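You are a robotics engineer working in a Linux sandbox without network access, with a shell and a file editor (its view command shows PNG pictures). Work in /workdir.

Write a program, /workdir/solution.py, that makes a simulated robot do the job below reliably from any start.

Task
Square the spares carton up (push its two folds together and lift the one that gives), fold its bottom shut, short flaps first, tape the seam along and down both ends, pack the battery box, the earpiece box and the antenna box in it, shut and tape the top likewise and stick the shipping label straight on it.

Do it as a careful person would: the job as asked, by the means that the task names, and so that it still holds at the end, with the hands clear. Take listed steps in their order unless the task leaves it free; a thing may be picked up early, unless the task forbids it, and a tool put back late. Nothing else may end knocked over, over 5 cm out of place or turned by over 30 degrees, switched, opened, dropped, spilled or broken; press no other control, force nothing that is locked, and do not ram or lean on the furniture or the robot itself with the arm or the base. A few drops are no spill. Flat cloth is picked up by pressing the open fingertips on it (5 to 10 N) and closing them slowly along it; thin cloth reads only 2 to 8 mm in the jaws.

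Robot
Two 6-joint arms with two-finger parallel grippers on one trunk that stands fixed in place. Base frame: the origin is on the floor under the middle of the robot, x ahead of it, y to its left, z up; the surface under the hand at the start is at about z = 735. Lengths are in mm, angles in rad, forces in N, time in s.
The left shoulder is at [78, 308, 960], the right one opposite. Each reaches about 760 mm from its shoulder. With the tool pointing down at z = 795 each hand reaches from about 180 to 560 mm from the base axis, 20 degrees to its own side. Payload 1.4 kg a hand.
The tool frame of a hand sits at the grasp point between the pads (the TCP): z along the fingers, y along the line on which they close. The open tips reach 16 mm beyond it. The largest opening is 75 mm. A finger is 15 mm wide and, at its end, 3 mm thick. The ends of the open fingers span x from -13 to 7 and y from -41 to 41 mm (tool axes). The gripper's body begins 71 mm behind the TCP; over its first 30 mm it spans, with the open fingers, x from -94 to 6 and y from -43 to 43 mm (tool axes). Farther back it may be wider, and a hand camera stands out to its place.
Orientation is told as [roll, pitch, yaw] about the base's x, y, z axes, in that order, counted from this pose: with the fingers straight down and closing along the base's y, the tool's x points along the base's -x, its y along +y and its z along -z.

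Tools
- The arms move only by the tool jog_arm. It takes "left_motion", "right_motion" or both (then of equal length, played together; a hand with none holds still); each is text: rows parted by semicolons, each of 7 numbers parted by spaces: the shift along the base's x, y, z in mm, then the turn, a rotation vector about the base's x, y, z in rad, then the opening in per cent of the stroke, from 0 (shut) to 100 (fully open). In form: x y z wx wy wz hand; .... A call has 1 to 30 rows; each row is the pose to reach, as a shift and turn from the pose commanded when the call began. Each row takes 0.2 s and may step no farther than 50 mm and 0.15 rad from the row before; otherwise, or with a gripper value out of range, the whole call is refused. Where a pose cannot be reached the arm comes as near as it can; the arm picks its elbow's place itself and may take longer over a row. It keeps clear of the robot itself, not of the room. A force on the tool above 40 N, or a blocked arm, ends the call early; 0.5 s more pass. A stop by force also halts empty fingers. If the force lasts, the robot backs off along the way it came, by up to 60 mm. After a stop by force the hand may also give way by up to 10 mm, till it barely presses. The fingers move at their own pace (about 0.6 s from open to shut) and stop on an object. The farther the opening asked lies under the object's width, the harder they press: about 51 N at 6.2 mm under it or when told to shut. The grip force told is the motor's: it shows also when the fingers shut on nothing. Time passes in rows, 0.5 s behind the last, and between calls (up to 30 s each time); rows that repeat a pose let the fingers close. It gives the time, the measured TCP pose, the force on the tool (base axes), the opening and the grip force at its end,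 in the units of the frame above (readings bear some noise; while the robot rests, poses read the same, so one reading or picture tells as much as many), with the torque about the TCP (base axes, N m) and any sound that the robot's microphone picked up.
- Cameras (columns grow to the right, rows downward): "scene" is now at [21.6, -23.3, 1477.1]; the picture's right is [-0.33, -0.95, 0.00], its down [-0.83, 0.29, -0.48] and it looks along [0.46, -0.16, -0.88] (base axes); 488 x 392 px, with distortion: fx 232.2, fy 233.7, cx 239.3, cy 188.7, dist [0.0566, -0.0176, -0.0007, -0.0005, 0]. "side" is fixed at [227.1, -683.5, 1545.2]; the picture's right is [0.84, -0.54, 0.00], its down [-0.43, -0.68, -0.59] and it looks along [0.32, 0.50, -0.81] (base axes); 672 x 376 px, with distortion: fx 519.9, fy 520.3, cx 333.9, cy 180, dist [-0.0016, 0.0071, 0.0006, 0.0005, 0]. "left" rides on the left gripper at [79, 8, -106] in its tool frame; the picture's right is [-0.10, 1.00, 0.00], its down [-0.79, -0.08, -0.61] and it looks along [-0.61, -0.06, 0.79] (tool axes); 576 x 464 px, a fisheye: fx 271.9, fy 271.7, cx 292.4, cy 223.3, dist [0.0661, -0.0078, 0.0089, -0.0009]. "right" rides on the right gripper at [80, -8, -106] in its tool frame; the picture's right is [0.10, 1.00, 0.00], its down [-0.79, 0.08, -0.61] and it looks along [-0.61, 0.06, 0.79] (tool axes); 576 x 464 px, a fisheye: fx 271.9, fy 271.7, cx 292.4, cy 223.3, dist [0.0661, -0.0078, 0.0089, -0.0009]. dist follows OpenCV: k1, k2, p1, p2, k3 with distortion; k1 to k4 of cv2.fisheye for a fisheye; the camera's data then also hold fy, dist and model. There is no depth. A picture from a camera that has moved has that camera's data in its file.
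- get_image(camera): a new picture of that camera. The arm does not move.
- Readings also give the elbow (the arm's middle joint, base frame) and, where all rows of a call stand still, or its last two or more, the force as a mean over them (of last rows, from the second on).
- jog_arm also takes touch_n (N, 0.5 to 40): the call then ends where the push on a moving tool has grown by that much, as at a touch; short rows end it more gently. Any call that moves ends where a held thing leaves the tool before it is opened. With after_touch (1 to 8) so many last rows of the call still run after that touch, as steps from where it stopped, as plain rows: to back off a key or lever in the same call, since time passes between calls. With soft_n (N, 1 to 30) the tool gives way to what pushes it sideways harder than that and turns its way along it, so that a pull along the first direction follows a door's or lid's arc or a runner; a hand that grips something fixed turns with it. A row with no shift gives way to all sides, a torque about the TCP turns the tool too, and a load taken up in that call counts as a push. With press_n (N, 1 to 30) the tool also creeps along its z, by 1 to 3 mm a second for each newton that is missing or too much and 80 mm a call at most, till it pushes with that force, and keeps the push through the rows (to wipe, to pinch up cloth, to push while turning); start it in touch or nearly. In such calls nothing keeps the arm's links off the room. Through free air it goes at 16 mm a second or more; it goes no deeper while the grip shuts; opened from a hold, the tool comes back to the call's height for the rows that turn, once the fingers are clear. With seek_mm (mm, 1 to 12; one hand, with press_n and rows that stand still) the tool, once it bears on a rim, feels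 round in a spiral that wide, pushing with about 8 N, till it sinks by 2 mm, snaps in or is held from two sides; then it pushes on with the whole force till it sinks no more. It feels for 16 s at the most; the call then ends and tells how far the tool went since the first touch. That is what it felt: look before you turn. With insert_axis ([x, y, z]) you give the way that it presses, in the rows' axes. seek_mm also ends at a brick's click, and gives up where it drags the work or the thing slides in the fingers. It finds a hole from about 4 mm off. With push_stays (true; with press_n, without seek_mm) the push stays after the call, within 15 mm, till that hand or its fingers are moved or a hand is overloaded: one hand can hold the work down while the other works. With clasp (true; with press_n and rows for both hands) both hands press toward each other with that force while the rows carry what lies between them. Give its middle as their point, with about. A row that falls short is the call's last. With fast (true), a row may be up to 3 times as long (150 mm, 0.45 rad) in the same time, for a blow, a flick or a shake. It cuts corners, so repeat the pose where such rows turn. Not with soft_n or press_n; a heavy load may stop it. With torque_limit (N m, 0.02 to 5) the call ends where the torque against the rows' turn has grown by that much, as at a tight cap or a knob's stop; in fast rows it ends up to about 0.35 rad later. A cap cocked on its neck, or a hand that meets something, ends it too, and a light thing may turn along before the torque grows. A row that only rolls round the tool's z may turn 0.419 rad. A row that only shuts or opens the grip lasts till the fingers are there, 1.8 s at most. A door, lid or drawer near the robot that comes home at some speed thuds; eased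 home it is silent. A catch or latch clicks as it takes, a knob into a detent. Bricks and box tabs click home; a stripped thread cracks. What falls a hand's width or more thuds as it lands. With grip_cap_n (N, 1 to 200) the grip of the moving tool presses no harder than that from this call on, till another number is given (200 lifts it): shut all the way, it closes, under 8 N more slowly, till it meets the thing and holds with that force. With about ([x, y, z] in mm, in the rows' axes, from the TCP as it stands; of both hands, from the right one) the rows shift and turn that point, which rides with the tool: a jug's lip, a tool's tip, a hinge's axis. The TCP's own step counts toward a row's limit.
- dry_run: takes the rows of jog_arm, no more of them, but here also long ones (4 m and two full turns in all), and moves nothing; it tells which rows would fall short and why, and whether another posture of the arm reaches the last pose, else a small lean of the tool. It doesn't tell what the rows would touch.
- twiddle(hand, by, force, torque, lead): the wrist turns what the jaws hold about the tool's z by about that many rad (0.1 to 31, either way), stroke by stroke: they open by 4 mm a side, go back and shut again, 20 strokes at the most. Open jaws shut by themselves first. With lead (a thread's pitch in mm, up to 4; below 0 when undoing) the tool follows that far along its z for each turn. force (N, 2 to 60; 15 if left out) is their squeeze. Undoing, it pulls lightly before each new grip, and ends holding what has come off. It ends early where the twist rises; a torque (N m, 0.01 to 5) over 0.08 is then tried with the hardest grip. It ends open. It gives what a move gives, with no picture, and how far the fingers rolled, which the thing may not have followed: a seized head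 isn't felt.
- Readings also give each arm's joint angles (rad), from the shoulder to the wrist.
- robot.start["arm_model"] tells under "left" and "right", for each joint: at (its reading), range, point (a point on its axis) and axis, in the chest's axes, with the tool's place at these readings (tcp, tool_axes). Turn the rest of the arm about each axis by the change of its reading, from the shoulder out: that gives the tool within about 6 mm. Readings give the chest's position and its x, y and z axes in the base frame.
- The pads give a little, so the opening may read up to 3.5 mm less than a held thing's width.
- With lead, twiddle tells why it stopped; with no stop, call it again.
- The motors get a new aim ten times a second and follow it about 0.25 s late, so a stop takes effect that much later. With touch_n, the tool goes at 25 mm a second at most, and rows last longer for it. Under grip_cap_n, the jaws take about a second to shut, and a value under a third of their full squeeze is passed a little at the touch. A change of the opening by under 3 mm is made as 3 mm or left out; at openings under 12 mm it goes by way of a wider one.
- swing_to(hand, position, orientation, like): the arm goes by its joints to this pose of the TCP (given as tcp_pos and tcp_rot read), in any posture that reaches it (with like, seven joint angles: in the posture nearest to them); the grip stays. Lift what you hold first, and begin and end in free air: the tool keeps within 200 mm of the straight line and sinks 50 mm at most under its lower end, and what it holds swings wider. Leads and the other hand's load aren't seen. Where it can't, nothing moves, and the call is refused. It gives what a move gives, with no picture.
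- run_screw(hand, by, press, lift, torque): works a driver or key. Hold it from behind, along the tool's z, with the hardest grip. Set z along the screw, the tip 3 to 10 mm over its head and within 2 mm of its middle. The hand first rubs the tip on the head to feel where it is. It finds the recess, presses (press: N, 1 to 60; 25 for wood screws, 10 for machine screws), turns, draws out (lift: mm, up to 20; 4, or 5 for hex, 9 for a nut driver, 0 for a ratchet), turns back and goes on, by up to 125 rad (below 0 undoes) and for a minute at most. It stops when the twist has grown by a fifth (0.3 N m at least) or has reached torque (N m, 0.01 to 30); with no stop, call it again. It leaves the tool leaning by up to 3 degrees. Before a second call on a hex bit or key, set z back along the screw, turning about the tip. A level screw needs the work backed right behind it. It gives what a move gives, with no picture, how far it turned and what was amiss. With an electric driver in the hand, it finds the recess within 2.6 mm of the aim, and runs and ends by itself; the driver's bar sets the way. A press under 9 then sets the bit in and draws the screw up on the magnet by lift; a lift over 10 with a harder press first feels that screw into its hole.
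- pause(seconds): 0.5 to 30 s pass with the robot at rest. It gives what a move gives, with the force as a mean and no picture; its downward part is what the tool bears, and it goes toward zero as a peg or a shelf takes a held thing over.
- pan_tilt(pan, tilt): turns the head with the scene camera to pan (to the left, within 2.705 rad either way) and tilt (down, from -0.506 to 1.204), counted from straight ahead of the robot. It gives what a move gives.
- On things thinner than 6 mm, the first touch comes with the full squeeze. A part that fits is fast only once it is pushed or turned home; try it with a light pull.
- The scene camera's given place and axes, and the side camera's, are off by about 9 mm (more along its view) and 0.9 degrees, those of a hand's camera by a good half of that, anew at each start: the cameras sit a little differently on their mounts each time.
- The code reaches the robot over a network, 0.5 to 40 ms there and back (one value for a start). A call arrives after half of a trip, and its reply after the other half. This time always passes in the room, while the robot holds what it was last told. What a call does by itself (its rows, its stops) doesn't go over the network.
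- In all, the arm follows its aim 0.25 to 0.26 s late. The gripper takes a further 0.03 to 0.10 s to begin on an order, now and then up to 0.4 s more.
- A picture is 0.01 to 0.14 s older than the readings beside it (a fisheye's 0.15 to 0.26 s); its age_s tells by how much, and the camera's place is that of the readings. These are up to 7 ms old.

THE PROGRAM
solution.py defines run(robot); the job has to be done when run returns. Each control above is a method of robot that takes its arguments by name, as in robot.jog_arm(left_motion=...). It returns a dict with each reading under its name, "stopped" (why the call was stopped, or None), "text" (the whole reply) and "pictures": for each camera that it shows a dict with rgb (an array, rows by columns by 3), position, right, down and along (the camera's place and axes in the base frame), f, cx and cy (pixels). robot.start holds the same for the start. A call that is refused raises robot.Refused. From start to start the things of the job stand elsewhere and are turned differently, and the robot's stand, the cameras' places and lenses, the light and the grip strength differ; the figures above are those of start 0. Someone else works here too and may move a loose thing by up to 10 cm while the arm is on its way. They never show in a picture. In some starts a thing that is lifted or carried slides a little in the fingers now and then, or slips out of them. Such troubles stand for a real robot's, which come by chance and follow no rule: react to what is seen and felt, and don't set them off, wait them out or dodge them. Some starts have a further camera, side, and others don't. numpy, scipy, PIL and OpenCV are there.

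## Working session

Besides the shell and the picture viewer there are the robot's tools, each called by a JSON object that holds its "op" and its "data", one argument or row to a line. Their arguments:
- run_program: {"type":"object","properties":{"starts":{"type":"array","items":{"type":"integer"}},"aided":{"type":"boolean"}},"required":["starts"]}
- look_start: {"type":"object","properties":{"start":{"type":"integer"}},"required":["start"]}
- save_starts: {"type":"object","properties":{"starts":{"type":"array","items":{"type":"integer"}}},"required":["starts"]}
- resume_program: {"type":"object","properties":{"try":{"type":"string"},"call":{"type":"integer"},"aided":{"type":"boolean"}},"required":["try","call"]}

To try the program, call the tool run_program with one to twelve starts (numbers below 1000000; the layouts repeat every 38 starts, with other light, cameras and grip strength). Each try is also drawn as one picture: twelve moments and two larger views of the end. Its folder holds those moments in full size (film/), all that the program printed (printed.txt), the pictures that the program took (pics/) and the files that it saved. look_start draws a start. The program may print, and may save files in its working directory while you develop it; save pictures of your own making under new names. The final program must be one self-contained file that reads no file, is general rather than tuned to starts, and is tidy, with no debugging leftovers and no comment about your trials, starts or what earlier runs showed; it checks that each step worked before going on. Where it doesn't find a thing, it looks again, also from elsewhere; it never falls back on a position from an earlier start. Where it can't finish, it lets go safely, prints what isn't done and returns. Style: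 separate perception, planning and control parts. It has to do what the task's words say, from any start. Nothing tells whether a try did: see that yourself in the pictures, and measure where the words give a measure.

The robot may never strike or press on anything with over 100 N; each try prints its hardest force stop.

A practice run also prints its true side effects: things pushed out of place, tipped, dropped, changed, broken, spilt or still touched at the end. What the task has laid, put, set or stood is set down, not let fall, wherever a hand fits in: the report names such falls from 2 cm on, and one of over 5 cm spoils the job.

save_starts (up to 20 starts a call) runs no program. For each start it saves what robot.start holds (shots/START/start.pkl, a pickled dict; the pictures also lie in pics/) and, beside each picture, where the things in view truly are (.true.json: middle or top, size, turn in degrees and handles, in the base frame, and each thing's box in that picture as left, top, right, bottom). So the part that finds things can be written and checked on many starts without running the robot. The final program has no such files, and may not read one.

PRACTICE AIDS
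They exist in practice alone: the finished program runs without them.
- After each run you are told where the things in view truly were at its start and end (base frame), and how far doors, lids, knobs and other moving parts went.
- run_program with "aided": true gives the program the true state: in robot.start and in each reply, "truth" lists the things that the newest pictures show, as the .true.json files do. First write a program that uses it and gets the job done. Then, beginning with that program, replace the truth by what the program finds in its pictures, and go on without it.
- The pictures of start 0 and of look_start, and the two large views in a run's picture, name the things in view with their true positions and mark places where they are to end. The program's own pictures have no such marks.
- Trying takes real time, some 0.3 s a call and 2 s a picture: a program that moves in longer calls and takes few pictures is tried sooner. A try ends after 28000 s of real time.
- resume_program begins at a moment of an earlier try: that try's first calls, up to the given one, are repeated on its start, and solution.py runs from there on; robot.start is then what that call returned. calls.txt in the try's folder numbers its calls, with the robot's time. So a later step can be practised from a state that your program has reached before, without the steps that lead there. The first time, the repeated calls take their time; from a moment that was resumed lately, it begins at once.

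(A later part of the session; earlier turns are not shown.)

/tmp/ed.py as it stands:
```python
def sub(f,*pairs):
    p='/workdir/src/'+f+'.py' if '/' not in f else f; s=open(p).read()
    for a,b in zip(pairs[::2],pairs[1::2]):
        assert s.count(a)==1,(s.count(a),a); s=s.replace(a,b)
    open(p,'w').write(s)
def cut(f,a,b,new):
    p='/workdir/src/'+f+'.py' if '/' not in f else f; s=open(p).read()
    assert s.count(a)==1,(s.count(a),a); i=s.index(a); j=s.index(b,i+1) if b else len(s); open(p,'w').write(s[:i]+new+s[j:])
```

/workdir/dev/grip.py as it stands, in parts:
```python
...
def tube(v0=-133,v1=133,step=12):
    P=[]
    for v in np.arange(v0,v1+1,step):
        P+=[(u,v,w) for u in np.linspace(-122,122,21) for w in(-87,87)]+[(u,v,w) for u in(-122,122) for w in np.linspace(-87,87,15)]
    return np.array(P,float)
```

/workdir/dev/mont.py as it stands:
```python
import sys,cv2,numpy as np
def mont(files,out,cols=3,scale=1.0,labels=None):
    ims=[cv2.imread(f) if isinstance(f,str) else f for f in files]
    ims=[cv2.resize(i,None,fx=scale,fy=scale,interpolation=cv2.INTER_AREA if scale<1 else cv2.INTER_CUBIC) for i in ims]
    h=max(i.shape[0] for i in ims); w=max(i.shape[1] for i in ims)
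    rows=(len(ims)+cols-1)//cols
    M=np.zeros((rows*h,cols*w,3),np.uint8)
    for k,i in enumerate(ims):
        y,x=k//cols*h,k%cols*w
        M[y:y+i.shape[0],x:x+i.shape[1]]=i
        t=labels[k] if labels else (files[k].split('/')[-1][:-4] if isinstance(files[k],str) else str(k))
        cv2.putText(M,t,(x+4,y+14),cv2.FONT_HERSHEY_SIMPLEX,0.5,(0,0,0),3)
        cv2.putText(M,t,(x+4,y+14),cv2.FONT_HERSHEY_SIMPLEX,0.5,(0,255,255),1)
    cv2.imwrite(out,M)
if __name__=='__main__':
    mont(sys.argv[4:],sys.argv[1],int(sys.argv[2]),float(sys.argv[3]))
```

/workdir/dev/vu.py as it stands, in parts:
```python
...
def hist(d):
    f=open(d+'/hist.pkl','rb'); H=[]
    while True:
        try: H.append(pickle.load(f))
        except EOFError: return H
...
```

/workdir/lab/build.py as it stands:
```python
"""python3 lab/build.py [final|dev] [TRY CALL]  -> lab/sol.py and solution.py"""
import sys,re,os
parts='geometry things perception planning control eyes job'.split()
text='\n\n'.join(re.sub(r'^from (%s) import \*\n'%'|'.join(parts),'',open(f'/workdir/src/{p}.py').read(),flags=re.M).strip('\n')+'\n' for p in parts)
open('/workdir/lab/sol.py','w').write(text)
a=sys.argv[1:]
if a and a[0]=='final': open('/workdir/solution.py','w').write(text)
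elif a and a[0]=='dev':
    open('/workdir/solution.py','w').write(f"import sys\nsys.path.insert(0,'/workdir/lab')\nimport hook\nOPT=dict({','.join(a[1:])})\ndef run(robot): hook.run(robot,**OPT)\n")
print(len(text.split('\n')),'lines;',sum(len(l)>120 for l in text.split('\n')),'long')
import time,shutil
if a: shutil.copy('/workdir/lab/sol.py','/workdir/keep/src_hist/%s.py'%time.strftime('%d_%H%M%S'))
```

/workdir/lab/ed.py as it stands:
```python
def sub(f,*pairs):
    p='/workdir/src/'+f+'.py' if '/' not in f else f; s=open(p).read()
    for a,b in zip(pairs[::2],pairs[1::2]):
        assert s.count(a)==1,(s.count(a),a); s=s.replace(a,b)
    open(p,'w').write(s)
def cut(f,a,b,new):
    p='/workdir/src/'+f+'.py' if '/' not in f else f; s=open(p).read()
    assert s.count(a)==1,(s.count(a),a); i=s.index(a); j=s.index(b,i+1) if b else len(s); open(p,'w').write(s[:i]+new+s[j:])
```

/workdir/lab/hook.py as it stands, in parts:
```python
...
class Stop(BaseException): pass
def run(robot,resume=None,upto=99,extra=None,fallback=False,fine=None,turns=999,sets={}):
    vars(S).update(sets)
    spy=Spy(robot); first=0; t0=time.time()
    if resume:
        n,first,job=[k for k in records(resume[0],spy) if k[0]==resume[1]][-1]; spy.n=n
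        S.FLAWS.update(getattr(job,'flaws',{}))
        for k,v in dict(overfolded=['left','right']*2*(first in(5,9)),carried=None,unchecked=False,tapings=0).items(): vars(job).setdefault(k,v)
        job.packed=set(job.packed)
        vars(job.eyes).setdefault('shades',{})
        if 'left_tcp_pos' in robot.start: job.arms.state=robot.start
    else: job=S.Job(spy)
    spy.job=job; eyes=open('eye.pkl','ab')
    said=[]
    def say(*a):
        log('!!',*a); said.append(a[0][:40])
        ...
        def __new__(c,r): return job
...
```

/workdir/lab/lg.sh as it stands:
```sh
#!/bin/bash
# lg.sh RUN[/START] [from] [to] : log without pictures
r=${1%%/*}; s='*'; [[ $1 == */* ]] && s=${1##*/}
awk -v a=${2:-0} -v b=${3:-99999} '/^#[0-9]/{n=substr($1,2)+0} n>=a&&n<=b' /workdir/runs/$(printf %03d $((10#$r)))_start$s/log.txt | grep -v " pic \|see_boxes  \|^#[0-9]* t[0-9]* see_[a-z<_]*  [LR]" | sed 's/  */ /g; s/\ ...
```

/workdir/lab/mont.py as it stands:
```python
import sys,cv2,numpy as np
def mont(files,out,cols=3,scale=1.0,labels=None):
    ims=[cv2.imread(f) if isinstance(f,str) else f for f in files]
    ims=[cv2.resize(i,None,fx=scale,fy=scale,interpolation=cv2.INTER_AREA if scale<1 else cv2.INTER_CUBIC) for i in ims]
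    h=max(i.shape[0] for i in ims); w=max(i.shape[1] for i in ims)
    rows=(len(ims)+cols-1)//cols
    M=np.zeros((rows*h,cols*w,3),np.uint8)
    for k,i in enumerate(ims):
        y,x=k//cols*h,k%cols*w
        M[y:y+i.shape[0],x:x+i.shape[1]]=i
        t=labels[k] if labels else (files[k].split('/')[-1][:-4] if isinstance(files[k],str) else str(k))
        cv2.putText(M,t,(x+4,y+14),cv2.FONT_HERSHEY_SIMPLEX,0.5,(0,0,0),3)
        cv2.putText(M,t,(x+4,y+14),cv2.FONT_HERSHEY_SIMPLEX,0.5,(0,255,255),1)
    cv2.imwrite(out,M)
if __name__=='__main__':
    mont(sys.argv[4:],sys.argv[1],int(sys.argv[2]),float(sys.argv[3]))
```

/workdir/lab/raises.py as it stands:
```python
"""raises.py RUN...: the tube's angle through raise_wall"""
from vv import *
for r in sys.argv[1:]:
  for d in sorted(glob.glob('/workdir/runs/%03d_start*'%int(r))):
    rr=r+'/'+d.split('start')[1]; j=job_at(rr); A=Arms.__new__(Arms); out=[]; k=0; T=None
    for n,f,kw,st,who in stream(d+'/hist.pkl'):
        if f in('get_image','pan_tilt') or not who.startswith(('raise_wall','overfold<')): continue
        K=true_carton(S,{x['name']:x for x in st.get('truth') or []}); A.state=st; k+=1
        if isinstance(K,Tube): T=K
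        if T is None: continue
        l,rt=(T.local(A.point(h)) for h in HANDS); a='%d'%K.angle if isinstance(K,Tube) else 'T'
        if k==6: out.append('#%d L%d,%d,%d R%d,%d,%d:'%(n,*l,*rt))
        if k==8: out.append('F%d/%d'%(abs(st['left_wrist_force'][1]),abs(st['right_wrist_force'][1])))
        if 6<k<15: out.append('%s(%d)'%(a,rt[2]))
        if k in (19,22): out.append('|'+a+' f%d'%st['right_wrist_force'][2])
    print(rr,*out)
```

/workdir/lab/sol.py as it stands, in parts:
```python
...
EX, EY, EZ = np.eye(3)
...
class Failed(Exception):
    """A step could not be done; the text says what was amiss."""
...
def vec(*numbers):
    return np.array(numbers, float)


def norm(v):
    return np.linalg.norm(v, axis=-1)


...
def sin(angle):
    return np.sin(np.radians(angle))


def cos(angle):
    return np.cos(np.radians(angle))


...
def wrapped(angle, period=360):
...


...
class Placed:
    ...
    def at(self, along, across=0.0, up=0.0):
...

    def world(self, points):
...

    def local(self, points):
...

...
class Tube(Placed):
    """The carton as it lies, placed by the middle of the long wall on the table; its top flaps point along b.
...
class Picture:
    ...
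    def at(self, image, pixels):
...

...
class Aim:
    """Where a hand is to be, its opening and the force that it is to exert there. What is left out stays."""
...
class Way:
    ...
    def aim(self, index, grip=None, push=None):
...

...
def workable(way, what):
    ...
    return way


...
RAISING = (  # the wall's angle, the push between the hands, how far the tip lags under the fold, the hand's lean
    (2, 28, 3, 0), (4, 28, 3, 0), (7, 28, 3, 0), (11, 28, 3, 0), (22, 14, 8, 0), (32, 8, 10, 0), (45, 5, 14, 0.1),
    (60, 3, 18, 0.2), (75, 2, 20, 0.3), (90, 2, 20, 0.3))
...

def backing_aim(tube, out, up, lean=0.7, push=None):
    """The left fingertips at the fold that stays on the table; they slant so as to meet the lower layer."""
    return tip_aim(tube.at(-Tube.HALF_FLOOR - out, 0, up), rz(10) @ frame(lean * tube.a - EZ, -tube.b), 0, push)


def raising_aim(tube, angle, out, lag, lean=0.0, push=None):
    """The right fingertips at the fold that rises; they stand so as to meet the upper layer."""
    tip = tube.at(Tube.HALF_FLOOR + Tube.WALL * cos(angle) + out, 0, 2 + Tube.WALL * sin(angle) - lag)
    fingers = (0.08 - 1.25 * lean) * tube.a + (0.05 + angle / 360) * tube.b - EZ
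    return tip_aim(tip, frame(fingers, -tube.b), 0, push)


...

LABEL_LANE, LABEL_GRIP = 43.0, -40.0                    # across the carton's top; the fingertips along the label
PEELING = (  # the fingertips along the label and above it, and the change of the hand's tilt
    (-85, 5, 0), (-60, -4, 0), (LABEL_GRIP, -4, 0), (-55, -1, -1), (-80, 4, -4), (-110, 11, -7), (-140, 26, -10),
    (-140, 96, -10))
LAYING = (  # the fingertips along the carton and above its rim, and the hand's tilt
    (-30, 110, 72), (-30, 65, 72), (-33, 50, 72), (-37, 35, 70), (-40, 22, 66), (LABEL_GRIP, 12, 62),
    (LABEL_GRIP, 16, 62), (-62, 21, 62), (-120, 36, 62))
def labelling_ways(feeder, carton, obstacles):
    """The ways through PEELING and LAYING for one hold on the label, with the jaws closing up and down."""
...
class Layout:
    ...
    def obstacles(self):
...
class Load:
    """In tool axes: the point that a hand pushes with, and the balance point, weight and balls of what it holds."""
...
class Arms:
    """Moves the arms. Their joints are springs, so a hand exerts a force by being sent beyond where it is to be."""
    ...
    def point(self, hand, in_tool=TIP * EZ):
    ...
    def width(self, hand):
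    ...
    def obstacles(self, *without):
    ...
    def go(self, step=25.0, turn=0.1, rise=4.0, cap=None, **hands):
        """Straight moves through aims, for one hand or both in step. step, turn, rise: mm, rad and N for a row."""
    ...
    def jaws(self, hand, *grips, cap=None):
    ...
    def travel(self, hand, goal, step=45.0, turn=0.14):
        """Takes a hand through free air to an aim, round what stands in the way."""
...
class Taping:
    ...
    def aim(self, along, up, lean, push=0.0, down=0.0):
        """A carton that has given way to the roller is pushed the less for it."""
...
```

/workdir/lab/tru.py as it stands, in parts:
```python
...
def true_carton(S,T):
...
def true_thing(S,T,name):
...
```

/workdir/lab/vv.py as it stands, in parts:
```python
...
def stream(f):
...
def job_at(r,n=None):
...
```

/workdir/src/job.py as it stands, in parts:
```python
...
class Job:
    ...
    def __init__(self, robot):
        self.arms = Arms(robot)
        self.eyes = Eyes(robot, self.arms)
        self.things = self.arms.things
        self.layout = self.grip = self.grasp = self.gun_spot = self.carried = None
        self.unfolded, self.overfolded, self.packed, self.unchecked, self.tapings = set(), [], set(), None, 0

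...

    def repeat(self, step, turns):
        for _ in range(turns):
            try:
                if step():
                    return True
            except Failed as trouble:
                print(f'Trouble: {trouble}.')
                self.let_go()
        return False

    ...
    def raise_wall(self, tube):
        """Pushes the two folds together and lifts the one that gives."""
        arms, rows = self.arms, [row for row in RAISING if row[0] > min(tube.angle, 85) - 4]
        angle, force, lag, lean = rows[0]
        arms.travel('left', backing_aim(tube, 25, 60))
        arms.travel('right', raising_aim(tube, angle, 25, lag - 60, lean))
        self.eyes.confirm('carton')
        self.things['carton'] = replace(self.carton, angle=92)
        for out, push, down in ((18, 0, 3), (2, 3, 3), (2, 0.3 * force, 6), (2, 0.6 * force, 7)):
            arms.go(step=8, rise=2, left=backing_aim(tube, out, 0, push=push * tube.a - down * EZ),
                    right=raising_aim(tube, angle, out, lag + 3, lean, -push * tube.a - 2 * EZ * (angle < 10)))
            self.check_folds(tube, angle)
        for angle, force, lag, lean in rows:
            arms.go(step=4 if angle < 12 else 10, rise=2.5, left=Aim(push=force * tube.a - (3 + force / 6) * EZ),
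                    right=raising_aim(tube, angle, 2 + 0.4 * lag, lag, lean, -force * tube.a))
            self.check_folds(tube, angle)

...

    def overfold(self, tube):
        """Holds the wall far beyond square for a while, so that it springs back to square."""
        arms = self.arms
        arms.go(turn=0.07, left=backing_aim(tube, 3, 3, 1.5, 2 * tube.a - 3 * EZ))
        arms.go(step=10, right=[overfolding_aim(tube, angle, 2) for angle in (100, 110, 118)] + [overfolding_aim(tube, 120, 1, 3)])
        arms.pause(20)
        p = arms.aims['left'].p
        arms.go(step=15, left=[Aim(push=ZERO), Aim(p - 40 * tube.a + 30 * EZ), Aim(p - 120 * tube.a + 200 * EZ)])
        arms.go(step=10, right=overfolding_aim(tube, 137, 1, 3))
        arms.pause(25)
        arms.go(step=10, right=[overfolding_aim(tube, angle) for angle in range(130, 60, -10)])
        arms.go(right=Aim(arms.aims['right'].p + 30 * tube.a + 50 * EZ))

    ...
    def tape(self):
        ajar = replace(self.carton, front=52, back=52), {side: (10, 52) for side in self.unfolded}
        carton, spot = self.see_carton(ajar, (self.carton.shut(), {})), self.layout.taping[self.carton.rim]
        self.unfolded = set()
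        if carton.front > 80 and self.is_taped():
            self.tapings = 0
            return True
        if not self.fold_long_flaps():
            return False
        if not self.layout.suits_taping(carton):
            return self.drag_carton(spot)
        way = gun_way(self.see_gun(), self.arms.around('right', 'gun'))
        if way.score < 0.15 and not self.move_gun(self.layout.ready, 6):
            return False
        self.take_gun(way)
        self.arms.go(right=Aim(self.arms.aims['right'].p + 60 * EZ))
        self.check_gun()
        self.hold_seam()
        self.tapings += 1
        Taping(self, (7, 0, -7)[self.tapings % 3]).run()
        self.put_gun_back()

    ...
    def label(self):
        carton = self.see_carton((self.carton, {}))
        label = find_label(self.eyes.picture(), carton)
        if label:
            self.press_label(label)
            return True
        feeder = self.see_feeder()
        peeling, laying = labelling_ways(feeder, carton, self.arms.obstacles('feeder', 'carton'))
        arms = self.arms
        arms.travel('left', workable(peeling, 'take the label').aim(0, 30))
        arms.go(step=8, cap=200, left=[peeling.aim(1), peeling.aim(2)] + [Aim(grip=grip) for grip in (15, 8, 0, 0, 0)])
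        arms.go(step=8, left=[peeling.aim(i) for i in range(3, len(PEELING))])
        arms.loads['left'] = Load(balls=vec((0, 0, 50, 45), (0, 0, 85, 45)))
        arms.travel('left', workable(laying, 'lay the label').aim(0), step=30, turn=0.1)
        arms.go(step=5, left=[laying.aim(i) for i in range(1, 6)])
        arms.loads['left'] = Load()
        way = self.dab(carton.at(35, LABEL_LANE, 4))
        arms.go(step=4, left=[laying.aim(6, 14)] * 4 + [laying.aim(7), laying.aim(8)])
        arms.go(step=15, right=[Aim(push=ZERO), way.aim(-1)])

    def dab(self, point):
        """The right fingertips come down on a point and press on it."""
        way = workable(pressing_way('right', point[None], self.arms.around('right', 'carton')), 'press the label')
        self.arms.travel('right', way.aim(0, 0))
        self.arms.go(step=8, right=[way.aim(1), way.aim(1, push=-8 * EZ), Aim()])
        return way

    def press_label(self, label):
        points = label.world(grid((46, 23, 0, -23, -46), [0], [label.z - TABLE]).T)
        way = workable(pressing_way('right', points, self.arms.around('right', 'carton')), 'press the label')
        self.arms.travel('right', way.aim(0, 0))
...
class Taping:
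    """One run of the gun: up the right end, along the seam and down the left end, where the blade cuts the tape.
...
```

```bash
cd /workdir && export OMP_NUM_THREADS=1 PYTHONPATH=$PYTHONPATH:lab:tmp && cat src/control.py; sed -n '/^class Feeder/,/^class Leaflet/p' src/things.py | head -50
```

```text
from planning import *

# ======================================================================================================================
# Control
# ======================================================================================================================

STIFFNESS = 1000 * vec(80, 80, 80, 10, 10, 10)          # of the joints, in N mm for one rad
MOST_BEND = 0.4                                         # a joint that lags by more counts as blocked
RESTS = {'left': (vec(330, 380, 1000), vec(200, 560, 1000)), 'right': (vec(300, -540, 1000), vec(130, -640, 1000))}


class Load:
    """In tool axes: the point that a hand pushes with, and the balance point, weight and balls of what it holds."""

    def __init__(self, point=ZERO, balance=ZERO, weight=0.0, balls=None):
        self.point, self.balance, self.weight, self.balls = point, balance, weight, balls

    def wrench(self, R, push):
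        lift = self.weight * EZ
        return np.r_[push + lift, np.cross(R @ self.point, push) + np.cross(R @ self.balance, lift)]


class Arms:
    """Moves the arms. Their joints are springs, so a hand exerts a force by being sent beyond where it is to be."""

    def __init__(self, robot):
        self.robot, self.state = robot, robot.start
        self.things, self.sounds, self.unsure = {}, '', set(HANDS)
        self.sent, self.aims, self.loads = {}, {}, dict.fromkeys(HANDS, Load())
        for hand in HANDS:
            self.accept(hand, min(100.0, self.width(hand) / STROKE))

    def accept(self, hand, grip):
        """Takes the place where a hand is for the place where it was sent."""
        self.sent[hand], self.aims[hand] = self.reading(hand), Aim(*self.pose(hand), grip, ZERO)

    def reading(self, hand):
        turn = Rotation.from_euler('xyz', self.state[hand + '_tcp_rot']).as_matrix()
        return vec(*self.state[hand + '_tcp_pos']), turn @ DOWN

    def pose(self, hand):
        return tool_pose(hand, self.joints(hand))

    def point(self, hand, in_tool=TIP * EZ):
        p, R = self.pose(hand)
        return p + R @ in_tool

    def joints(self, hand):
        return true_joints(hand, *self.reading(hand))

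    def width(self, hand):
        return self.state[hand + '_width']

    def force(self, hand):
        """What the hand exerts, by how far its joints are bent."""
        joints, R, load = self.joints(hand), self.pose(hand)[1], self.loads[hand]
        levers = jacobian(hand, joints).T
        torques = STIFFNESS * (true_joints(hand, *self.sent[hand]) - joints) - levers @ load.wrench(R, ZERO)
        levers = levers[:, :3] + np.cross(levers[:, 3:], R @ load.point)
        trust = vec(1, 1, 1, 6, 6, 6)
        return np.linalg.lstsq(levers * trust[:, None], torques * trust, rcond=None)[0]

    def tool(self, hand, grip=None):
        return tool_balls(self.width(hand) / STROKE if grip is None else grip, self.loads[hand].balls)

    def balls(self, hands, extra):
        covers = [arm_balls(hand, self.joints(hand), self.tool(hand)) for hand in hands]
        middles, radii = (np.concatenate(part) for part in zip(*covers))
        return Balls(middles, radii + extra * np.where(radii > 30, 1.5, 1))

    def obstacles(self, *without):
        return [block for name, thing in self.things.items() if name not in without for block in thing.blocks()]

    def around(self, hand, *without):
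        """What a hand that works alone has to keep clear of."""
        return self.obstacles(*without) + [self.balls([OTHER[hand]], 15)]

    def command(self, hand, aim):
        """The pose to send for an aim."""
        joints, margin = solve(hand, aim.p, aim.R)
        if margin < -0.12:
            raise Failed(f'the {hand} hand cannot reach {aim.p.round()}')
        bends = jacobian(hand, joints).T @ self.loads[hand].wrench(aim.R, aim.push) / STIFFNESS
        joints = joints + bends / max(1, np.abs(bends).max() / MOST_BEND)
        motors = np.clip(joints - FLAWS[hand].angles, LOWEST + vec(0, 0, 0.25, 0, 0, 0) + 0.01, HIGHEST - 0.01)
        p, R = tool_pose(hand, motors)
        return p - FLAWS[hand].shift, R

    def call(self, control, **arguments):
        try:
            self.state = getattr(self.robot, control)(**arguments)
        except self.robot.Refused as refusal:
            raise Failed(f'{control} was refused: {refusal}') from refusal
        self.sounds += f" {self.state.get('heard', '')}"

    def pause(self, seconds):
        self.call('pause', seconds=seconds)

    def play(self, aims, **options):
        """Plays lists of aims of equal length, one list for a hand."""
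        rows = [{hand: (self.command(hand, aim), aim) for hand, aim in zip(aims, now)} for now in zip(*aims.values())]
        while rows:
            rows = list(self.bridged(rows))
            rows = rows[self.send(rows[:30], options):]

    def bridged(self, rows):
        """The rows, with more between them where a step would be too long."""
        last = self.sent
        for row in rows:
            parts = 1 + int(max(max(norm(p - last[hand][0]) / 48, norm(rotvec(R @ last[hand][1].T)) / 0.145)
                                for hand, ((p, R), _) in row.items()))
            for part in range(1, parts + 1):
                yield {hand: (between(last[hand], pose, part / parts), aim) for hand, (pose, aim) in row.items()}
            last = {hand: pose for hand, (pose, _) in row.items()}

    def send(self, rows, options):
        """Plays rows and tells how many are done with. A hold that is lost on the way is for the caller to check.

        After a stop, a hand counts as sent to where it was; so does an idle hand that sags then.
        """
        def text(hand, pose, aim):
            p, R = self.sent[hand]
            return ' '.join(f'{number:.4f}' for number in (*pose[0] - p, *rotvec(pose[1] @ R.T), aim.grip))

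        motions = {hand + '_motion': '; '.join(text(hand, *row[hand]) for row in rows) for hand in rows[0]}
        idle = {hand: self.reading(hand) for hand in HANDS if hand not in rows[0]}
        self.call('jog_arm', **motions, **options)
        short = next((f'{key}: {value}' for key, value in self.state.items() if 'out of reach' in key), None)
        trouble = self.state['stopped'] or short
        if not trouble:
            for hand, (pose, aim) in rows[-1].items():
                self.sent[hand], self.aims[hand] = pose, aim
            return len(rows)
        number = re.search(r'row (\d+)', trouble)
        done = int(number[1]) if number else 1
        for hand, (_, aim) in rows[done - 1].items():
            self.accept(hand, aim.grip)
        self.sent.update({hand: was for hand, was in idle.items() if norm(self.reading(hand)[0] - was[0]) > 4})
        self.unsure.update(HANDS)
        if 'left the tool' in trouble:
            return max(done - 1, 1)
        lack = re.search(r'short by ([\d.]+) mm and ([\d.]+) rad', trouble)
        if lack and float(lack[1]) < 8 and float(lack[2]) < 0.12:
            return done
        raise Failed(f'a move ended early: {trouble}')

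    def go(self, step=25.0, turn=0.1, rise=4.0, cap=None, **hands):
        """Straight moves through aims, for one hand or both in step. step, turn, rise: mm, rad and N for a row."""
        ways = {hand: [way] if isinstance(way, Aim) else list(way) for hand, way in hands.items()}
        rows = {hand: [self.aims[hand]] for hand in ways}
        for i in range(max(map(len, ways.values()))):
            legs = {hand: (rows[hand][-1], way[min(i, len(way) - 1)].after(rows[hand][-1])) for hand, way in ways.items()}
            count = 1 + int(0.999 * max(max(norm(b.p - a.p) / step, norm(rotvec(b.R @ a.R.T)) / turn,
                                            norm(b.push - a.push) / rise) for a, b in legs.values()))
            for hand, (a, b) in legs.items():
                rows[hand] += [Aim(*between((a.p, a.R), (b.p, b.R), share), b.grip, a.push + (b.push - a.push) * share)
                               for share in np.arange(1, count + 1) / count]
        self.play({hand: aims[1:] for hand, aims in rows.items()}, **({'grip_cap_n': cap} if cap else {}))

    def jaws(self, hand, *grips, cap=None):
        self.go(cap=cap, **{hand: [Aim(grip=grip) for grip in grips]})

    def travel(self, hand, goal, step=45.0, turn=0.14):
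        """Takes a hand through free air to an aim, round what stands in the way."""
        last = self.aims[hand]
        goal = replace(goal.after(last), push=ZERO)
        self.command(hand, goal)
        way = route(hand, solve(hand, last.p, last.R)[0], solve(hand, goal.p, goal.R)[0],
                    self.tool(hand, max(last.grip, goal.grip)), self.around(hand))
        if way is None:
            raise Failed(f'the {hand} arm has no free way to {goal.p.round()}')
        fine = np.vstack([np.linspace(a, b, 60) for a, b in zip(way, way[1:])])
        p, R = tool_pose(hand, fine)
        lengths = np.maximum(norm(np.diff(p, axis=0)) / step, norm(np.diff(R.reshape(-1, 9), axis=0)) / 1.414 / turn)
        passed = np.r_[0, np.cumsum(lengths)]
        marks = np.linspace(0, passed[-1], int(passed[-1]) + 2)[1:]
        joints = np.column_stack([np.interp(marks, passed, angles) for angles in fine.T])
        self.play({hand: [Aim(*tool_pose(hand, row), goal.grip, ZERO) for row in joints]})

    def rest(self, hands=HANDS, wide=False):
        """Takes the hands out of the head camera's view, the one with more room first."""
        def room_of(hand):
            return clearance(hand, self.joints(hand), self.tool(hand), self.obstacles())

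        for hand in sorted(hands, key=room_of, reverse=True):
            goal = Aim(RESTS[hand][wide], attitude(20, 0))
            if norm(self.aims[hand].p - goal.p) > 1:
                self.travel(hand, goal)
            if hand in self.unsure:
                p, R = self.command(hand, self.aims[hand])
                self.call('swing_to', hand=hand, position=p.tolist(), like=list(self.state[hand + '_joint angles']),
                          orientation=Rotation.from_matrix(R @ DOWN).as_euler('xyz').tolist())
                self.sent[hand] = p, R
                self.unsure.remove(hand)

    def at_rest(self, hand):
        return min(norm(self.aims[hand].p - rest) for rest in RESTS[hand]) < 10

    def relax(self):
        """Ends the push of both hands, where they have got to."""
        busy = {hand: Aim(*self.pose(hand), push=ZERO) for hand in HANDS if not self.at_rest(hand)}
        if busy:
            self.go(**busy)

    def release(self, hand):
        """Opens a hand where it is, unless it is shut on nothing."""
        if self.width(hand) > 1:
            aim = replace(self.aims[hand], grip=np.clip(self.width(hand) / STROKE + 15, 60, 100))
            self.send([{hand: (self.sent[hand], aim)}] * 3, {'grip_cap_n': 200})

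    def draw_back(self, hand):
        """Draws a hand back and up as far as it can reach."""
        self.loads[hand] = Load()
        for choices in (((45, 10), (30, 0)), ((15, 60), (15, 30))):
            aim = self.aims[hand]
            goals = [aim.p - back * aim.R[:, 2] + up * EZ for back, up in choices]
            goals = [p for p in goals if ease(hand, p[None, None], aim.R[None, None], self.tool(hand), [])[0] > 0]
            if goals:
                self.go(step=15, **{hand: Aim(goals[0])})
class Feeder(Placed):
    """The label feeder, placed by the middle of the label that it offers at its end toward -a."""

    def blocks(self):
        return [self.block((26, 0, 37.5), (59, 60, 37.5)), self.block((-45, 0, 75), (12, LABEL_WIDE / 2, 2))]

    def faces(self):
        """Its body, without the label's free end."""
        return self.blocks()[0].faces()


@dataclass(frozen=True)
class Label(Placed):
    z: float = FEEDER_TOP

    def faces(self):
        corner = vec(-LABEL_LONG / 2, -LABEL_WIDE / 2, self.z - TABLE)
        return self.world(sheet(corner, LABEL_LONG * EX, LABEL_WIDE * EY))[None]

    def blocks(self):
        return [self.block((0, 0, self.z - TABLE), (LABEL_LONG / 2, LABEL_WIDE / 2, 1))]


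@dataclass(frozen=True)
class Box(Placed):
    name: str = ''
    floor: float = TABLE

    @property
    def size(self):
        return vec(*BOX_SIZES[self.name])

    def blocks(self):
        return [self.block((0, 0, self.floor - TABLE + self.size[2] / 2), self.size / 2)]


@dataclass(frozen=True)
class Gun(Placed):
    """The tape gun, lying on its side; a points from the handle to the roller and b to the roll and the blade."""
    MIDDLE = 29.0
    ROLL, ROLLER, HANDLE = vec(31, 7.5, 0), vec(140, -49.5, 0), vec(-93, -17, 0)
    GRIP, BALANCE, WEIGHT = vec(-54, -17, -4), vec(33, -5, 0), 4.4
    BALLS = vec((31, 7.5, 0, 58), (140, -49.5, 15, 14), (140, -49.5, -15, 14), (120, -35, 15, 18), (120, -35, -15, 18),
                (92, -25, 0, 30), (-90, -17, 0, 18), (-115, -17, 0, 18), (-140, -17, 0, 18))

    @property
    def origin(self):
        return vec(self.x, self.y, TABLE + self.MIDDLE)

    def blocks(self):
```

```bash
cd /workdir && export OMP_NUM_THREADS=1 PYTHONPATH=$PYTHONPATH:lab:tmp && cat > lab/labels.py <<'EOF'
"""label grips: labels.py RUN..."""
from vv import *
for d in sorted(x for a in sys.argv[1:] for x in glob.glob('/workdir/runs/%03d_*'%int(a))):
    H=list(stream(d+'/hist.pkl')); out=[]; T={}; k=0
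    for n,name,kw,r,who in H:
        for t in r.get('truth') or []: T[t['name']]=t
        if who=='label' and name=='jog_arm' and 'left_motion' in kw:
            g=[float(x.split()[-1]) for x in kw['left_motion'].split(';')]
            if g[0]>20 and g[-1]==0: out.append('#%d w%.1f F%s'%(n,r['left_width'],np.array(r['left_wrist_force']).round().astype(int)))
    c=true_carton(S,T); l=true_thing(S,T,'label')
    if out and isinstance(c,Carton): print(d[-11:],*out,'| end',c.local(np.array([l.x,l.y,l.z])),'yaw %.1f'%wrapped(l.yaw-c.yaw,180))
EOF
python3 lab/labels.py 97 98 102 103
```

```text
/097_start0 #582 w0.3 F[-1  0  1] | end [ 8.1 45.6  4. ] yaw 0.0
/097_start5 #507 w0.2 F[-1  0  1] | end [-3.1 45.   4. ] yaw 0.0
/097_start6 #456 w0.2 F[0 0 1] | end [-0.7 47.8  4. ] yaw 0.0
/097_start7 #502 w0.2 F[-1 -1  0] | end [-2.  43.9  4. ] yaw 0.0
/098_start1 #476 w0.4 F[-1  0  2] | end [ 2.  46.3  4. ] yaw -1.0
098_start10 #486 w0.3 F[1 0 1] | end [-4.9 46.1  4. ] yaw 0.0
098_start11 #638 w0.3 F[-1  1  1] | end [-0.9 45.   4. ] yaw -1.0
/098_start8 #487 w0.0 F[-2  1  2] | end [ 2.7 47.7  4. ] yaw 0.0
/098_start9 #493 w0.4 F[-2  0  0] | end [ 4.7 49.6  4. ] yaw 0.0
102_start12 #522 w0.2 F[-1  1  1] | end [ 0.7 51.3  4. ] yaw -3.0
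102_start14 #551 w0.2 F[-1  0  1] | end [ 3.  45.9  4. ] yaw 0.0
102_start16 #523 w0.3 F[ 0 -1  2] | end [12.3 47.   4. ] yaw -1.0
102_start17 #482 w0.4 F[-1  0  2] | end [ 1.5 45.2  4. ] yaw -1.0
102_start19 #489 w0.3 F[1 0 2] | end [-0.9 47.   4. ] yaw -1.0
102_start20 #539 w0.3 F[-2  1  2] | end [-0.6 44.6  4. ] yaw 0.0
102_start21 #496 w0.3 F[-1  0  2] | end [ 0.7 49.2  4. ] yaw -2.0
102_start22 #484 w0.3 F[-1  1  1] | end [-3.  47.2  4. ] yaw -1.0
102_start23 #489 w0.4 F[0 1 0] | end [-14.2  45.    4. ] yaw 0.0
102_start25 #488 w0.2 F[-1  0  1] | end [-3.2 46.9  4. ] yaw 0.0
103_start13 #571 w0.3 F[-2  0  1] | end [ 7.5 49.2  4. ] yaw -2.0
103_start24 #526 w0.3 F[-1  1  0] | end [ 6.  47.1  4. ] yaw -3.0
103_start28 #513 w5.5 F[-2  0  1] #527 w0.0 F[-1  0  1] #541 w0.0 F[ 2 -2  0] | end [ 5.9 69.6  4. ] yaw 3.0
103_start29 #498 w0.3 F[-2  1  0] | end [-4.7 46.9  4. ] yaw -1.0
103_start30 #505 w0.3 F[0 0 1] | end [ 1.2 43.5  4. ] yaw -1.0
103_start31 #1118 w0.2 F[-2  0  1] | end [ 3.4 43.4  4. ] yaw 1.0
103_start32 #507 w0.0 F[-1  0  0] | end [ 2.8 41.   4. ] yaw 0.0
103_start33 #587 w0.4 F[-2  0  1] | end [ 5.1 45.8  4. ] yaw 1.0
103_start35 #553 w0.3 F[0 0 1] | end [-1.1 48.2  4. ] yaw 0.0
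103_start36 #508 w0.3 F[ 0 -1  1] | end [ 2.2 43.8  4. ] yaw 0.0
```

```bash
cd /workdir && export OMP_NUM_THREADS=1 PYTHONPATH=$PYTHONPATH:lab:tmp && python3 - <<'EOF'
from ed import *
sub('job','''self.unchecked, self.tapings = set()''','''self.unchecked, self.tries = set()''',
'''    def repeat(self, step, turns):
''','''    def repeat(self, step, turns):
        self.tries = 0
''',
'''            self.tapings = 0
''','',
'''        self.tapings += 1
        Taping(self, (7, 0, -7)[self.tapings % 3]).run()''','''        self.tries += 1
        Taping(self, (7, 0, -7)[self.tries % 3]).run()''',
'''        peeling, laying = labelling_ways(feeder, carton, self.arms.obstacles('feeder', 'carton'))
        arms = self.arms
        arms.travel('left', workable(peeling, 'take the label').aim(0, 30))
        arms.go(step=8, cap=200, left=[peeling.aim(1), peeling.aim(2)] + [Aim(grip=grip) for grip in (15, 8, 0, 0, 0)])
        arms.go(step=8, left=[peeling.aim(i) for i in range(3, len(PEELING))])
        arms.loads['left'] = Load(balls=vec((0, 0, 50, 45), (0, 0, 85, 45)))
        arms.travel('left', workable(laying, 'lay the label').aim(0), step=30, turn=0.1)
''','''        peeling, laying = labelling_ways(feeder, carton, self.arms.obstacles('feeder', 'carton'))
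        self.peel_label(workable(peeling, 'take the label'), feeder.a)
        self.lay_label(workable(laying, 'lay the label'))

    def peel_label(self, way, onward):
        """The fingers reach farther after each miss, and draw back if they catch the feeder's plate as well."""
        arms, deeper = self.arms, min(7 * self.tries, 14)
        arms.travel('left', way.aim(0, 30))
        arms.go(step=8, cap=200, left=way.aim(1))
        self.tries += 1
        for depth in range(deeper, -15, -7):
            arms.go(step=8, left=[Aim(grip=30)] * 3 + [Aim(way.p[2] + depth * onward)])
            arms.jaws('left', 15, 8, 0, 0, 0)
            if arms.width('left') < 1.5:
                return arms.go(step=8, left=[way.aim(i) for i in range(3, len(PEELING))])
        raise Failed('the label is not between the fingers')

    def lay_label(self, laying):
        """The left hand drapes the label on the carton, and lets go once the right one holds it down."""
        arms = self.arms
        arms.loads['left'] = Load(balls=vec((0, 0, 50, 45), (0, 0, 85, 45)))
        arms.travel('left', laying.aim(0), step=30, turn=0.1)
''',
'''        arms, rows = self.arms, [row for row in RAISING if row[0] > min(tube.angle, 85) - 4]
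''','''        arms, rows = self.arms, raising_rows(np.clip(tube.angle - 4, 2, 80))
''')
sub('planning','''def backing_aim(''','''def raising_rows(angle):
    """The rows of RAISING from this angle on."""
    columns = np.transpose(RAISING)
    return [[np.interp(angle, columns[0], column) for column in columns]] + [row for row in RAISING if row[0] > angle]


def backing_aim(''','(0.08 - 1.25 * lean)','(0.16 - 1.5 * lean)','43.0, -40.0 ','43.0, -42.0 ','(-40, 22, 66)','(-41, 22, 66)')
sub('lab/hook.py','carried=None,unchecked=False,tapings=0','carried=None,unchecked=None,tries=0')
EOF
python3 lab/build.py; python3 lab/raises.py 103 | cut -c1-200; cat lab/tapes.py lab/climbs.py; python3 lab/climbs.py 103 | grep -E "31" | cut -c1-220
```

```text
2933 lines; 18 long
103/13 #165 L-119,0,-1 R284,2,0: 3(2) F23/23 4(7) 9(20) 14(35) 21(55) 30(80) 42(108) 53(132) |120 f0 |135 f2
103/24 #144 L-121,-25,-1 R286,-14,-1: 3(2) F26/22 5(9) 9(20) 14(34) 22(56) 30(78) 41(105) 55(132) |120 f3 |135 f3
103/26 #137 L-121,-22,-2 R286,-17,3: 2(3) F24/22 4(9) 8(20) 13(36) 21(58) 30(82) 41(108) 54(134) |121 f2 |135 f2
103/28 #115 L-120,-4,-4 R286,0,0: 2(1) F23/21 5(9) 8(20) 13(35) 22(58) 30(81) 42(108) 54(133) |121 f1 |135 f2
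103/29 #110 L-114,-2,0 R290,4,3: 2(3) F22/23 3(7) 7(19) 13(35) 21(59) 30(83) 41(109) 53(134) |121 f1 |135 f3
103/30
103/31 #151 L-119,-12,-1 R284,-6,2: 3(5) F24/22 4(9) 8(22) 14(39) 21(60) 29(81) 42(110) 54(135) |121 f1 |135 f2
103/32 #126 L-114,0,-3 R285,2,-3: 4(1) F24/19 6(7) 10(19) 14(33) 22(56) 31(79) 43(107) 54(130) |119 f1 |135 f2
103/33 #162 L-119,-1,0 R285,3,-1: 4(5) F25/24 5(8) 9(19) 14(34) 21(55) 30(78) 42(107) 54(131) |119 f2 |135 f1
103/34 #155 L-120,-30,-2 R287,-21,-4: 2(2) F26/22 2(7) 2(16) 2(30) 2(56) 2(82) 2(111) 2(138) |119 f-2 |106 f1
103/35 #115 L-120,-4,0 R286,2,1: 2(2) F25/21 4(8) 8(20) 13(34) 22(58) 30(82) 42(109) 54(133) |122 f2 |135 f4
103/36 #126 L-118,-2,-2 R289,1,-3: 4(2) F25/21 6(7) 10(20) 15(34) 23(56) 31(79) 43(107) 55(131) |120 f1 |135 f1
"""tapes.py RUN..: one line per taping: carton slide in climb / descend, true roller places"""
from vv import *
for run in sys.argv[1:]:
  for d in sorted(glob.glob('/workdir/runs/%03d_start*'%int(run))):
    K=None; o=None; prev=None
    for l in open(d+'/log.txt'):
        m=re.search(r'\| (-?\d+) (-?\d+) (-?[\d.]+) [BU] ',l)
        if m and l[0]=='#': K=np.array([float(x) for x in m.groups()]); rim=m[0][-2]
        if l[0]=='#': n=l.split()[0]; ph=re.search(r'move<(\w+)',l); ph=ph and ph[1]
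        if 'ROLLER' in l: o=dict(n=n,K0=K,rim=rim,up=[],top=[],dn=[],K1=K,snap='')
        m=re.search(r'aim \[(.*?)\] read \[(.*?)\] F \[(.*?)\] true \[(.*?)\]',l)
        if m and o:
            a,r,F,t=(np.array(x.split(),float) for x in m.groups())
            if len(a)>3 and a[3]<-3: o['up'].append('%d/%d'%(t[1],t[2]))
            if len(a)>4 and a[4]>6: o['top'].append(t[1]); o['K1']=K
            if len(a)>3 and a[3]>3: o['dn'].append('%d/%d'%(t[1],t[2]))
            if 'snap' in l: o['snap']+=' snap%d'%a[2]
        if o and (l.startswith('==') or l.startswith('!!')):
            f=lambda a,b:'%dmm %d°'%(norm((a-b)[:2]),(a-b)[2])
            print(d[14:].replace('_start','/'),o['n'],o['rim'],'climb',f(o['K1'],o['K0']),*o['up'][:5],'| top %d..%d'%(min(o['top'],default=0),max(o['top'],default=0)),'| down',f(K,o['K1']),*o['dn'][:4],o['snap'],l[:30].strip() if l[0]=='!' else ''); o=None
"""climbs.py RUN...: across offsets (read,true) at sight, before wall, on climb, on top, on descent; first passes only"""
import sys,re,glob,numpy as np
num=lambda s:[float(x) for x in re.findall(r'-?\d+\.?\d*',s)]
rows=[]
for r in sys.argv[1:]:
  for d in sorted(glob.glob('/workdir/runs/%03d_start*'%int(r))):
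    cur=None; step=None; seen=set()
    for l in open(d+'/log.txt'):
        if l.startswith('== '): step=l.split()[1]
        if 'ROLLER' in l and 'seen None' not in l:
            b=[num(x) for x in re.findall(r'\[[^\]]*\]',l)]
            cur=dict(d=d[-11:].replace('start','').split('/')[-1]+'s'+step,sight=b[2][1]-b[1][1] if len(b)>2 else np.nan,free=[],climb=[],top=[],down=[])
            if step not in seen: rows.append(cur)
            seen.add(step)
        elif l.startswith('      aim') and cur:
            b=[num(x) for x in re.findall(r'\[[^\]]*\]',l)]
            if len(b)<4: continue
            a=b[0]+[0,0]; k='climb' if a[3]<-3 else 'down' if a[3]>3 else 'top' if a[4]>5 and a[0]>-100 else 'free' if a[0]>140 else None
            if k: cur[k].append((b[1][1],b[3][1]))
for c in rows:
    print(c['d'],'sight %+.0f'%c['sight'],*['%s %+.0f/%+.0f'%(k,*np.mean(c[k],0)) for k in('free','climb','top','down') if c[k]])
for k in('free','climb','top','down'):
    v=np.array([np.mean(c[k],0) for c in rows if c[k]]); print(k,'read %.1f true %.1f sd %.1f  diff %.1f sd %.1f'%(v[:,0].mean(),v[:,1].mean(),v[:,1].std(),np.diff(v).mean(),np.diff(v).std()))
print('sight',np.nanmean([c['sight'] for c in rows]),np.nanstd([c['sight'] for c in rows]))
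103_31s5 sight -1 free -2/+2 climb -2/+5 top -3/-0 down -8/-4
103_31s9 sight +1 free -2/+1 climb -1/+1 top -3/+1 down -8/-4
sight -1.4650000000000003 2.0914767510063315
```

```bash
cd /workdir && export OMP_NUM_THREADS=1 PYTHONPATH=$PYTHONPATH:lab:tmp && cat lab/raises.py && cat > tmp/a.py <<'EOF'
from vv import *
for d in sorted(glob.glob('/workdir/runs/10[23]_*')):
    r='%d/%s'%(int(d[14:17]),d.split('start')[1]); job_at(r); A=Arms.__new__(Arms); out=[]
    for n,name,kw,st,who in stream(d+'/hist.pkl'):
        if who.startswith('raise_wall') and name=='jog_arm' and len([k for k in kw if 'motion' in k])==2:
            A.state=st; out.append('%d'%norm(A.point('left')-A.point('right')))
    print(r,*out[:16])
EOF
python3 tmp/a.py; grep -n "HALF_FLOOR, " src/things.py
```

```text
"""raises.py RUN...: the tube's angle through raise_wall"""
from vv import *
for r in sys.argv[1:]:
  for d in sorted(glob.glob('/workdir/runs/%03d_start*'%int(r))):
    rr=r+'/'+d.split('start')[1]; j=job_at(rr); A=Arms.__new__(Arms); out=[]; k=0; T=None
    for n,f,kw,st,who in stream(d+'/hist.pkl'):
        if f in('get_image','pan_tilt') or not who.startswith(('raise_wall','overfold<')): continue
        K=true_carton(S,{x['name']:x for x in st.get('truth') or []}); A.state=st; k+=1
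        if isinstance(K,Tube): T=K
        if T is None: continue
        l,rt=(T.local(A.point(h)) for h in HANDS); a='%d'%K.angle if isinstance(K,Tube) else 'T'
        if k==6: out.append('#%d L%d,%d,%d R%d,%d,%d:'%(n,*l,*rt))
        if k==8: out.append('F%d/%d'%(abs(st['left_wrist_force'][1]),abs(st['right_wrist_force'][1])))
        if 6<k<15: out.append('%s(%d)'%(a,rt[2]))
        if k in (19,22): out.append('|'+a+' f%d'%st['right_wrist_force'][2])
    print(rr,*out)
102/12 453 417 414 409 403 403 402 401 402 398 388 370 333 294
102/13 453 416 411 405 397 397 396 394 399 396 387 368 335 297
102/14 453 416 413 407 401 401 400 398 402 398 387 369 334 294
102/15 451 412 408 402 396 396 395 393 396 392 381 364 330 290
102/16 452 421 452 416 412 406 401 400 400 397 401 397 386 368 335 295
102/17 454 413 409 404 398 397 396 394 398 394 382 365 337 295
102/19 454 412 408 403 397 396 395 393 397 394 383 366 334 294
102/20 452 415 411 406 399 399 399 396 401 397 388 371 335 296
102/21 455 414 410 404 397 396 395 393 398 395 385 366 333 294
102/22 452 415 410 405 398 399 397 395 398 396 384 367 335 296
102/23 455 414 409 402 396 396 395 392 397 394 385 369 334 295
102/25 454 421 417 412 406 406 405 402 406 403 391 375 337 296
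103/13 455 414 410 404 396 396 395 393 398 394 384 369 334 296
103/24 454 416 412 408 400 400 399 397 400 396 386 367 335 295
103/26 455 417 413 408 401 401 400 398 402 399 388 371 333 295
103/28 453 417 413 407 401 401 400 398 402 400 388 372 336 296
103/29 455 414 410 405 399 399 398 397 400 397 387 370 333 294
103/30 452 415 412 407 400 400 399 397 401 397 385 368 335 296
103/31 452 414 410 404 397 397 396 394 399 397 385 369 333 293
103/32 451 409 405 400 394 394 392 390 394 391 380 364 334 294
103/33 452 415 411 405 398 397 396 394 399 396 385 369 334 297
103/34 454 417 414 408 403 403 403 402 410 412 413 412 412 411 363 314
103/35 452 416 413 407 400 400 399 397 401 399 387 370 333 294
103/36 453 416 413 407 401 400 399 397 401 397 386 369 336 297
182:    HALF_FLOOR, WALL, HALF_DEEP = 120.0, 170.0, 136.0
```

```bash
cd /workdir && export OMP_NUM_THREADS=1 PYTHONPATH=$PYTHONPATH:lab:tmp && python3 - <<'EOF'
from ed import *
cut('job','''        for angle, force, lag, lean in rows:''','''    def overfold(self''','''        for i, row in enumerate(rows):
            self.push_folds(tube, *row)
            if norm(arms.point('right') - arms.point('left')) > norm(fold_span(row[0])) + 35:
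                for row in rows[i::-1]:
                    self.push_folds(tube, *row)
                self.tries += 1
                raise Failed('the fold does not give')

    def push_folds(self, tube, angle, force, lag, lean):
        self.arms.go(step=4 if angle < 12 else 10, rise=2.5, left=Aim(push=force * tube.a - (3 + force / 6) * EZ),
                     right=raising_aim(tube, angle, 2 + 0.4 * lag, lag, lean, -force * tube.a))
        self.check_folds(tube, angle)

    def check_folds(self, tube, angle):
        if (self.arms.point('right') - self.arms.point('left')) @ tube.a < fold_span(angle)[0] - 45:
            raise Failed('a fingertip slipped off its fold')

''')
sub('job','raising_rows(np.clip(tube.angle - 4, 2, 80))','raising_rows(np.clip(tube.angle - 4, 2, 80), self.tries)')
cut('planning','def raising_rows','def backing_aim','''def raising_rows(angle, misses):
    """The rows of RAISING from this angle on. After a miss the fingers slant more, to meet only the upper layer."""
    columns = np.transpose(RAISING)
    rows = [[np.interp(angle, columns[0], column) for column in columns]] + [row for row in RAISING if row[0] > angle]
    return rows - vec(0, 0, 0, 0.05 * min(misses, 2))


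def fold_span(angle):
    """From the fold that stays on the table to the one that rises, in the tube's axes."""
    return vec(2 * Tube.HALF_FLOOR + Tube.WALL * cos(angle), 0, Tube.WALL * sin(angle))


''')
sub('planning',"tip = tube.at(Tube.HALF_FLOOR + Tube.WALL * cos(angle) + out, 0, 2 + Tube.WALL * sin(angle) - lag)","tip = tube.world(fold_span(angle) + vec(out - Tube.HALF_FLOOR, 0, 2 - lag))")
EOF
python3 lab/build.py; python3 lab/tapes.py 103 | grep -E "/31|/30" | cut -c1-200; grep "^== 5" runs/103_start31/log.txt | head -4; W=170 lab/lg.sh 103/31 1 2000 | awk '/^== 5/{c++} c==1' | grep -E "aim|ROLLER" | head -12
```

```text
2946 lines; 18 long
103/30 #209 B climb 4mm 1° -2/-40 -6/-29 -7/-4 -4/-1 | top -36..4 | down 1mm 0° -20/-25 -11/-37 -8/-55 -4/-59  snap38 
103/30 #455 U climb 0mm 0° 1/-32 3/-23 3/-4 | top -35..5 | down 0mm 1° -18/-27 -9/-41 -6/-48 -3/-48  snap44 snap38 
103/31 #246 B climb 3mm 0° 3/-59 7/-38 6/-18 | top -23..2 | down 1mm 0° -9/-21 -5/-33 -3/-50 0/-55  snap26 snap41 
103/31 #305 B climb 2mm 0° -1/-57 -1/-40 -2/-19 | top -23..0 | down 1mm 0° -8/-20 -7/-34 -6/-52 -4/-55  snap26 snap41 
103/31 #363 B climb 4mm 0° 16/-58 15/-39 15/-18 | top -15..3 | down 0mm 0° -6/-20 -1/-32 1/-52 2/-55  snap41 
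103/31 #421 B climb 1mm 0° 10/-58 5/-38 6/-19 | top -23..0 | down 1mm 0° -11/-21 -4/-36 -3/-50 -2/-53  snap26 snap41 
103/31 #479 B climb 2mm 0° 0/-60 2/-41 2/-23 | top -18..4 | down 1mm 0° -3/-21 0/-34 0/-52 0/-52  snap26 snap41 
103/31 #536 B climb 2mm 0° 16/-59 14/-38 12/-17 | top -20..3 | down 1mm 0° -10/-23 -5/-30 -2/-51 -1/-54  snap26 snap41 
103/31 #593 B climb 1mm 0° 7/-56 6/-41 5/-18 | top -21..0 | down 0mm 0° -7/-18 -7/-35 -4/-51 -2/-54  snap26 snap41 
103/31 #666 B climb 1mm -1° 0/-58 2/-37 4/-17 | top -20..5 | down 1mm 0° -7/-17 -6/-34 -4/-54 -2/-57  snap26 snap41 
103/31 #726 B climb 4mm 0° 13/-57 12/-36 11/-17 | top -20..1 | down 0mm 0° -10/-22 -5/-35 -3/-52 -2/-54  snap26 snap41 
103/31 #784 B climb 3mm 0° 6/-55 7/-37 9/-15 | top -16..4 | down 1mm 0° -7/-19 -4/-33 -3/-51 1/-55  snap26 snap41 
103/31 #842 B climb 2mm -2° -2/-54 0/-38 4/-17 | top -17..2 | down 2mm 0° -8/-20 -4/-37 -3/-50 0/-56  snap41 
103/31 #1069 U climb 2mm 0° 1/-44 1/-38 2/-19 | top -21..4 | down 2mm 0° -8/-21 -4/-35 -3/-41 0/-43  snap41 
== 5 tape the bottom @231 t470 cpu61 real530
== 5 tape the bottom @285 t559 cpu67 real666
== 5 tape the bottom @343 t657 cpu71 real821
== 5 tape the bottom @401 t755 cpu76 real960
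 ROLLER read [94.8 5.7 50.3] seen [92.1 -4.3 47.3] true [87.8 -5.3 51.5] [12.8 0.9 0.1]
 aim [161.5 -60. 14. ] read [166. -0. -53.] F [0. 1. -1.] true [164. 3. -51.] [14. 3. 3.] 
 aim [152.5 -60. 14. ] read [151. -3. -65.] F [-0. -0. 1.] true [150. 1. -64.] [13. 3. 1.] 
 aim [136.5 -58. 14. -6.5] read [123. -3. -62.] F [-6. 0. -1.] true [139. 3. -59.] [12. 3. 1.] 
 aim [136.5 -36. 15. -6.5] read [122. -1. -40.] F [-6. -1. 0.] true [138. 7. -38.] [13. 3. 1.] 
 aim [136.5 -18. 15. -6.5] read [120. -1. -21.] F [-6. -1. 0.] true [135. 6. -18.] [12. 3. 2.] rip
 aim [115.5 17. 26. 0. 3. ] read [107. -7. 16.] F [0. 1. -3.] true [104. -5. 18.] [24. 2. 2.] 
 aim [113.5 17. 26. 0. 7. ] read [107. -8. 15.] F [1. 2. -8.] true [106. -4. 18.] [24. 2. 2.] snap, rip
 aim [113.5 17. 26. 0. 7. ] read [110. -3. 15.] F [1. 1. -8.] true [110. 0. 18.] [24. 2. 2.] 
 aim [90. 17. 29.5 -0.5 7.5] read [97. -0. 15.] F [-1. -0. -7.] true [97. 2. 17.] [29. 2. 1.] rip
 aim [50. 17. 35. -0.5 7.5] read [53. -1. 14.] F [-1. -1. -6.] true [53. 1. 18.] [35. 2. 1.] rip
 aim [10. 17. 36.9 -0.5 7.5] read [10. -3. 13.] F [-1. 0. -7.] true [9. -0. 17.] [36. 1. 2.] rip
```

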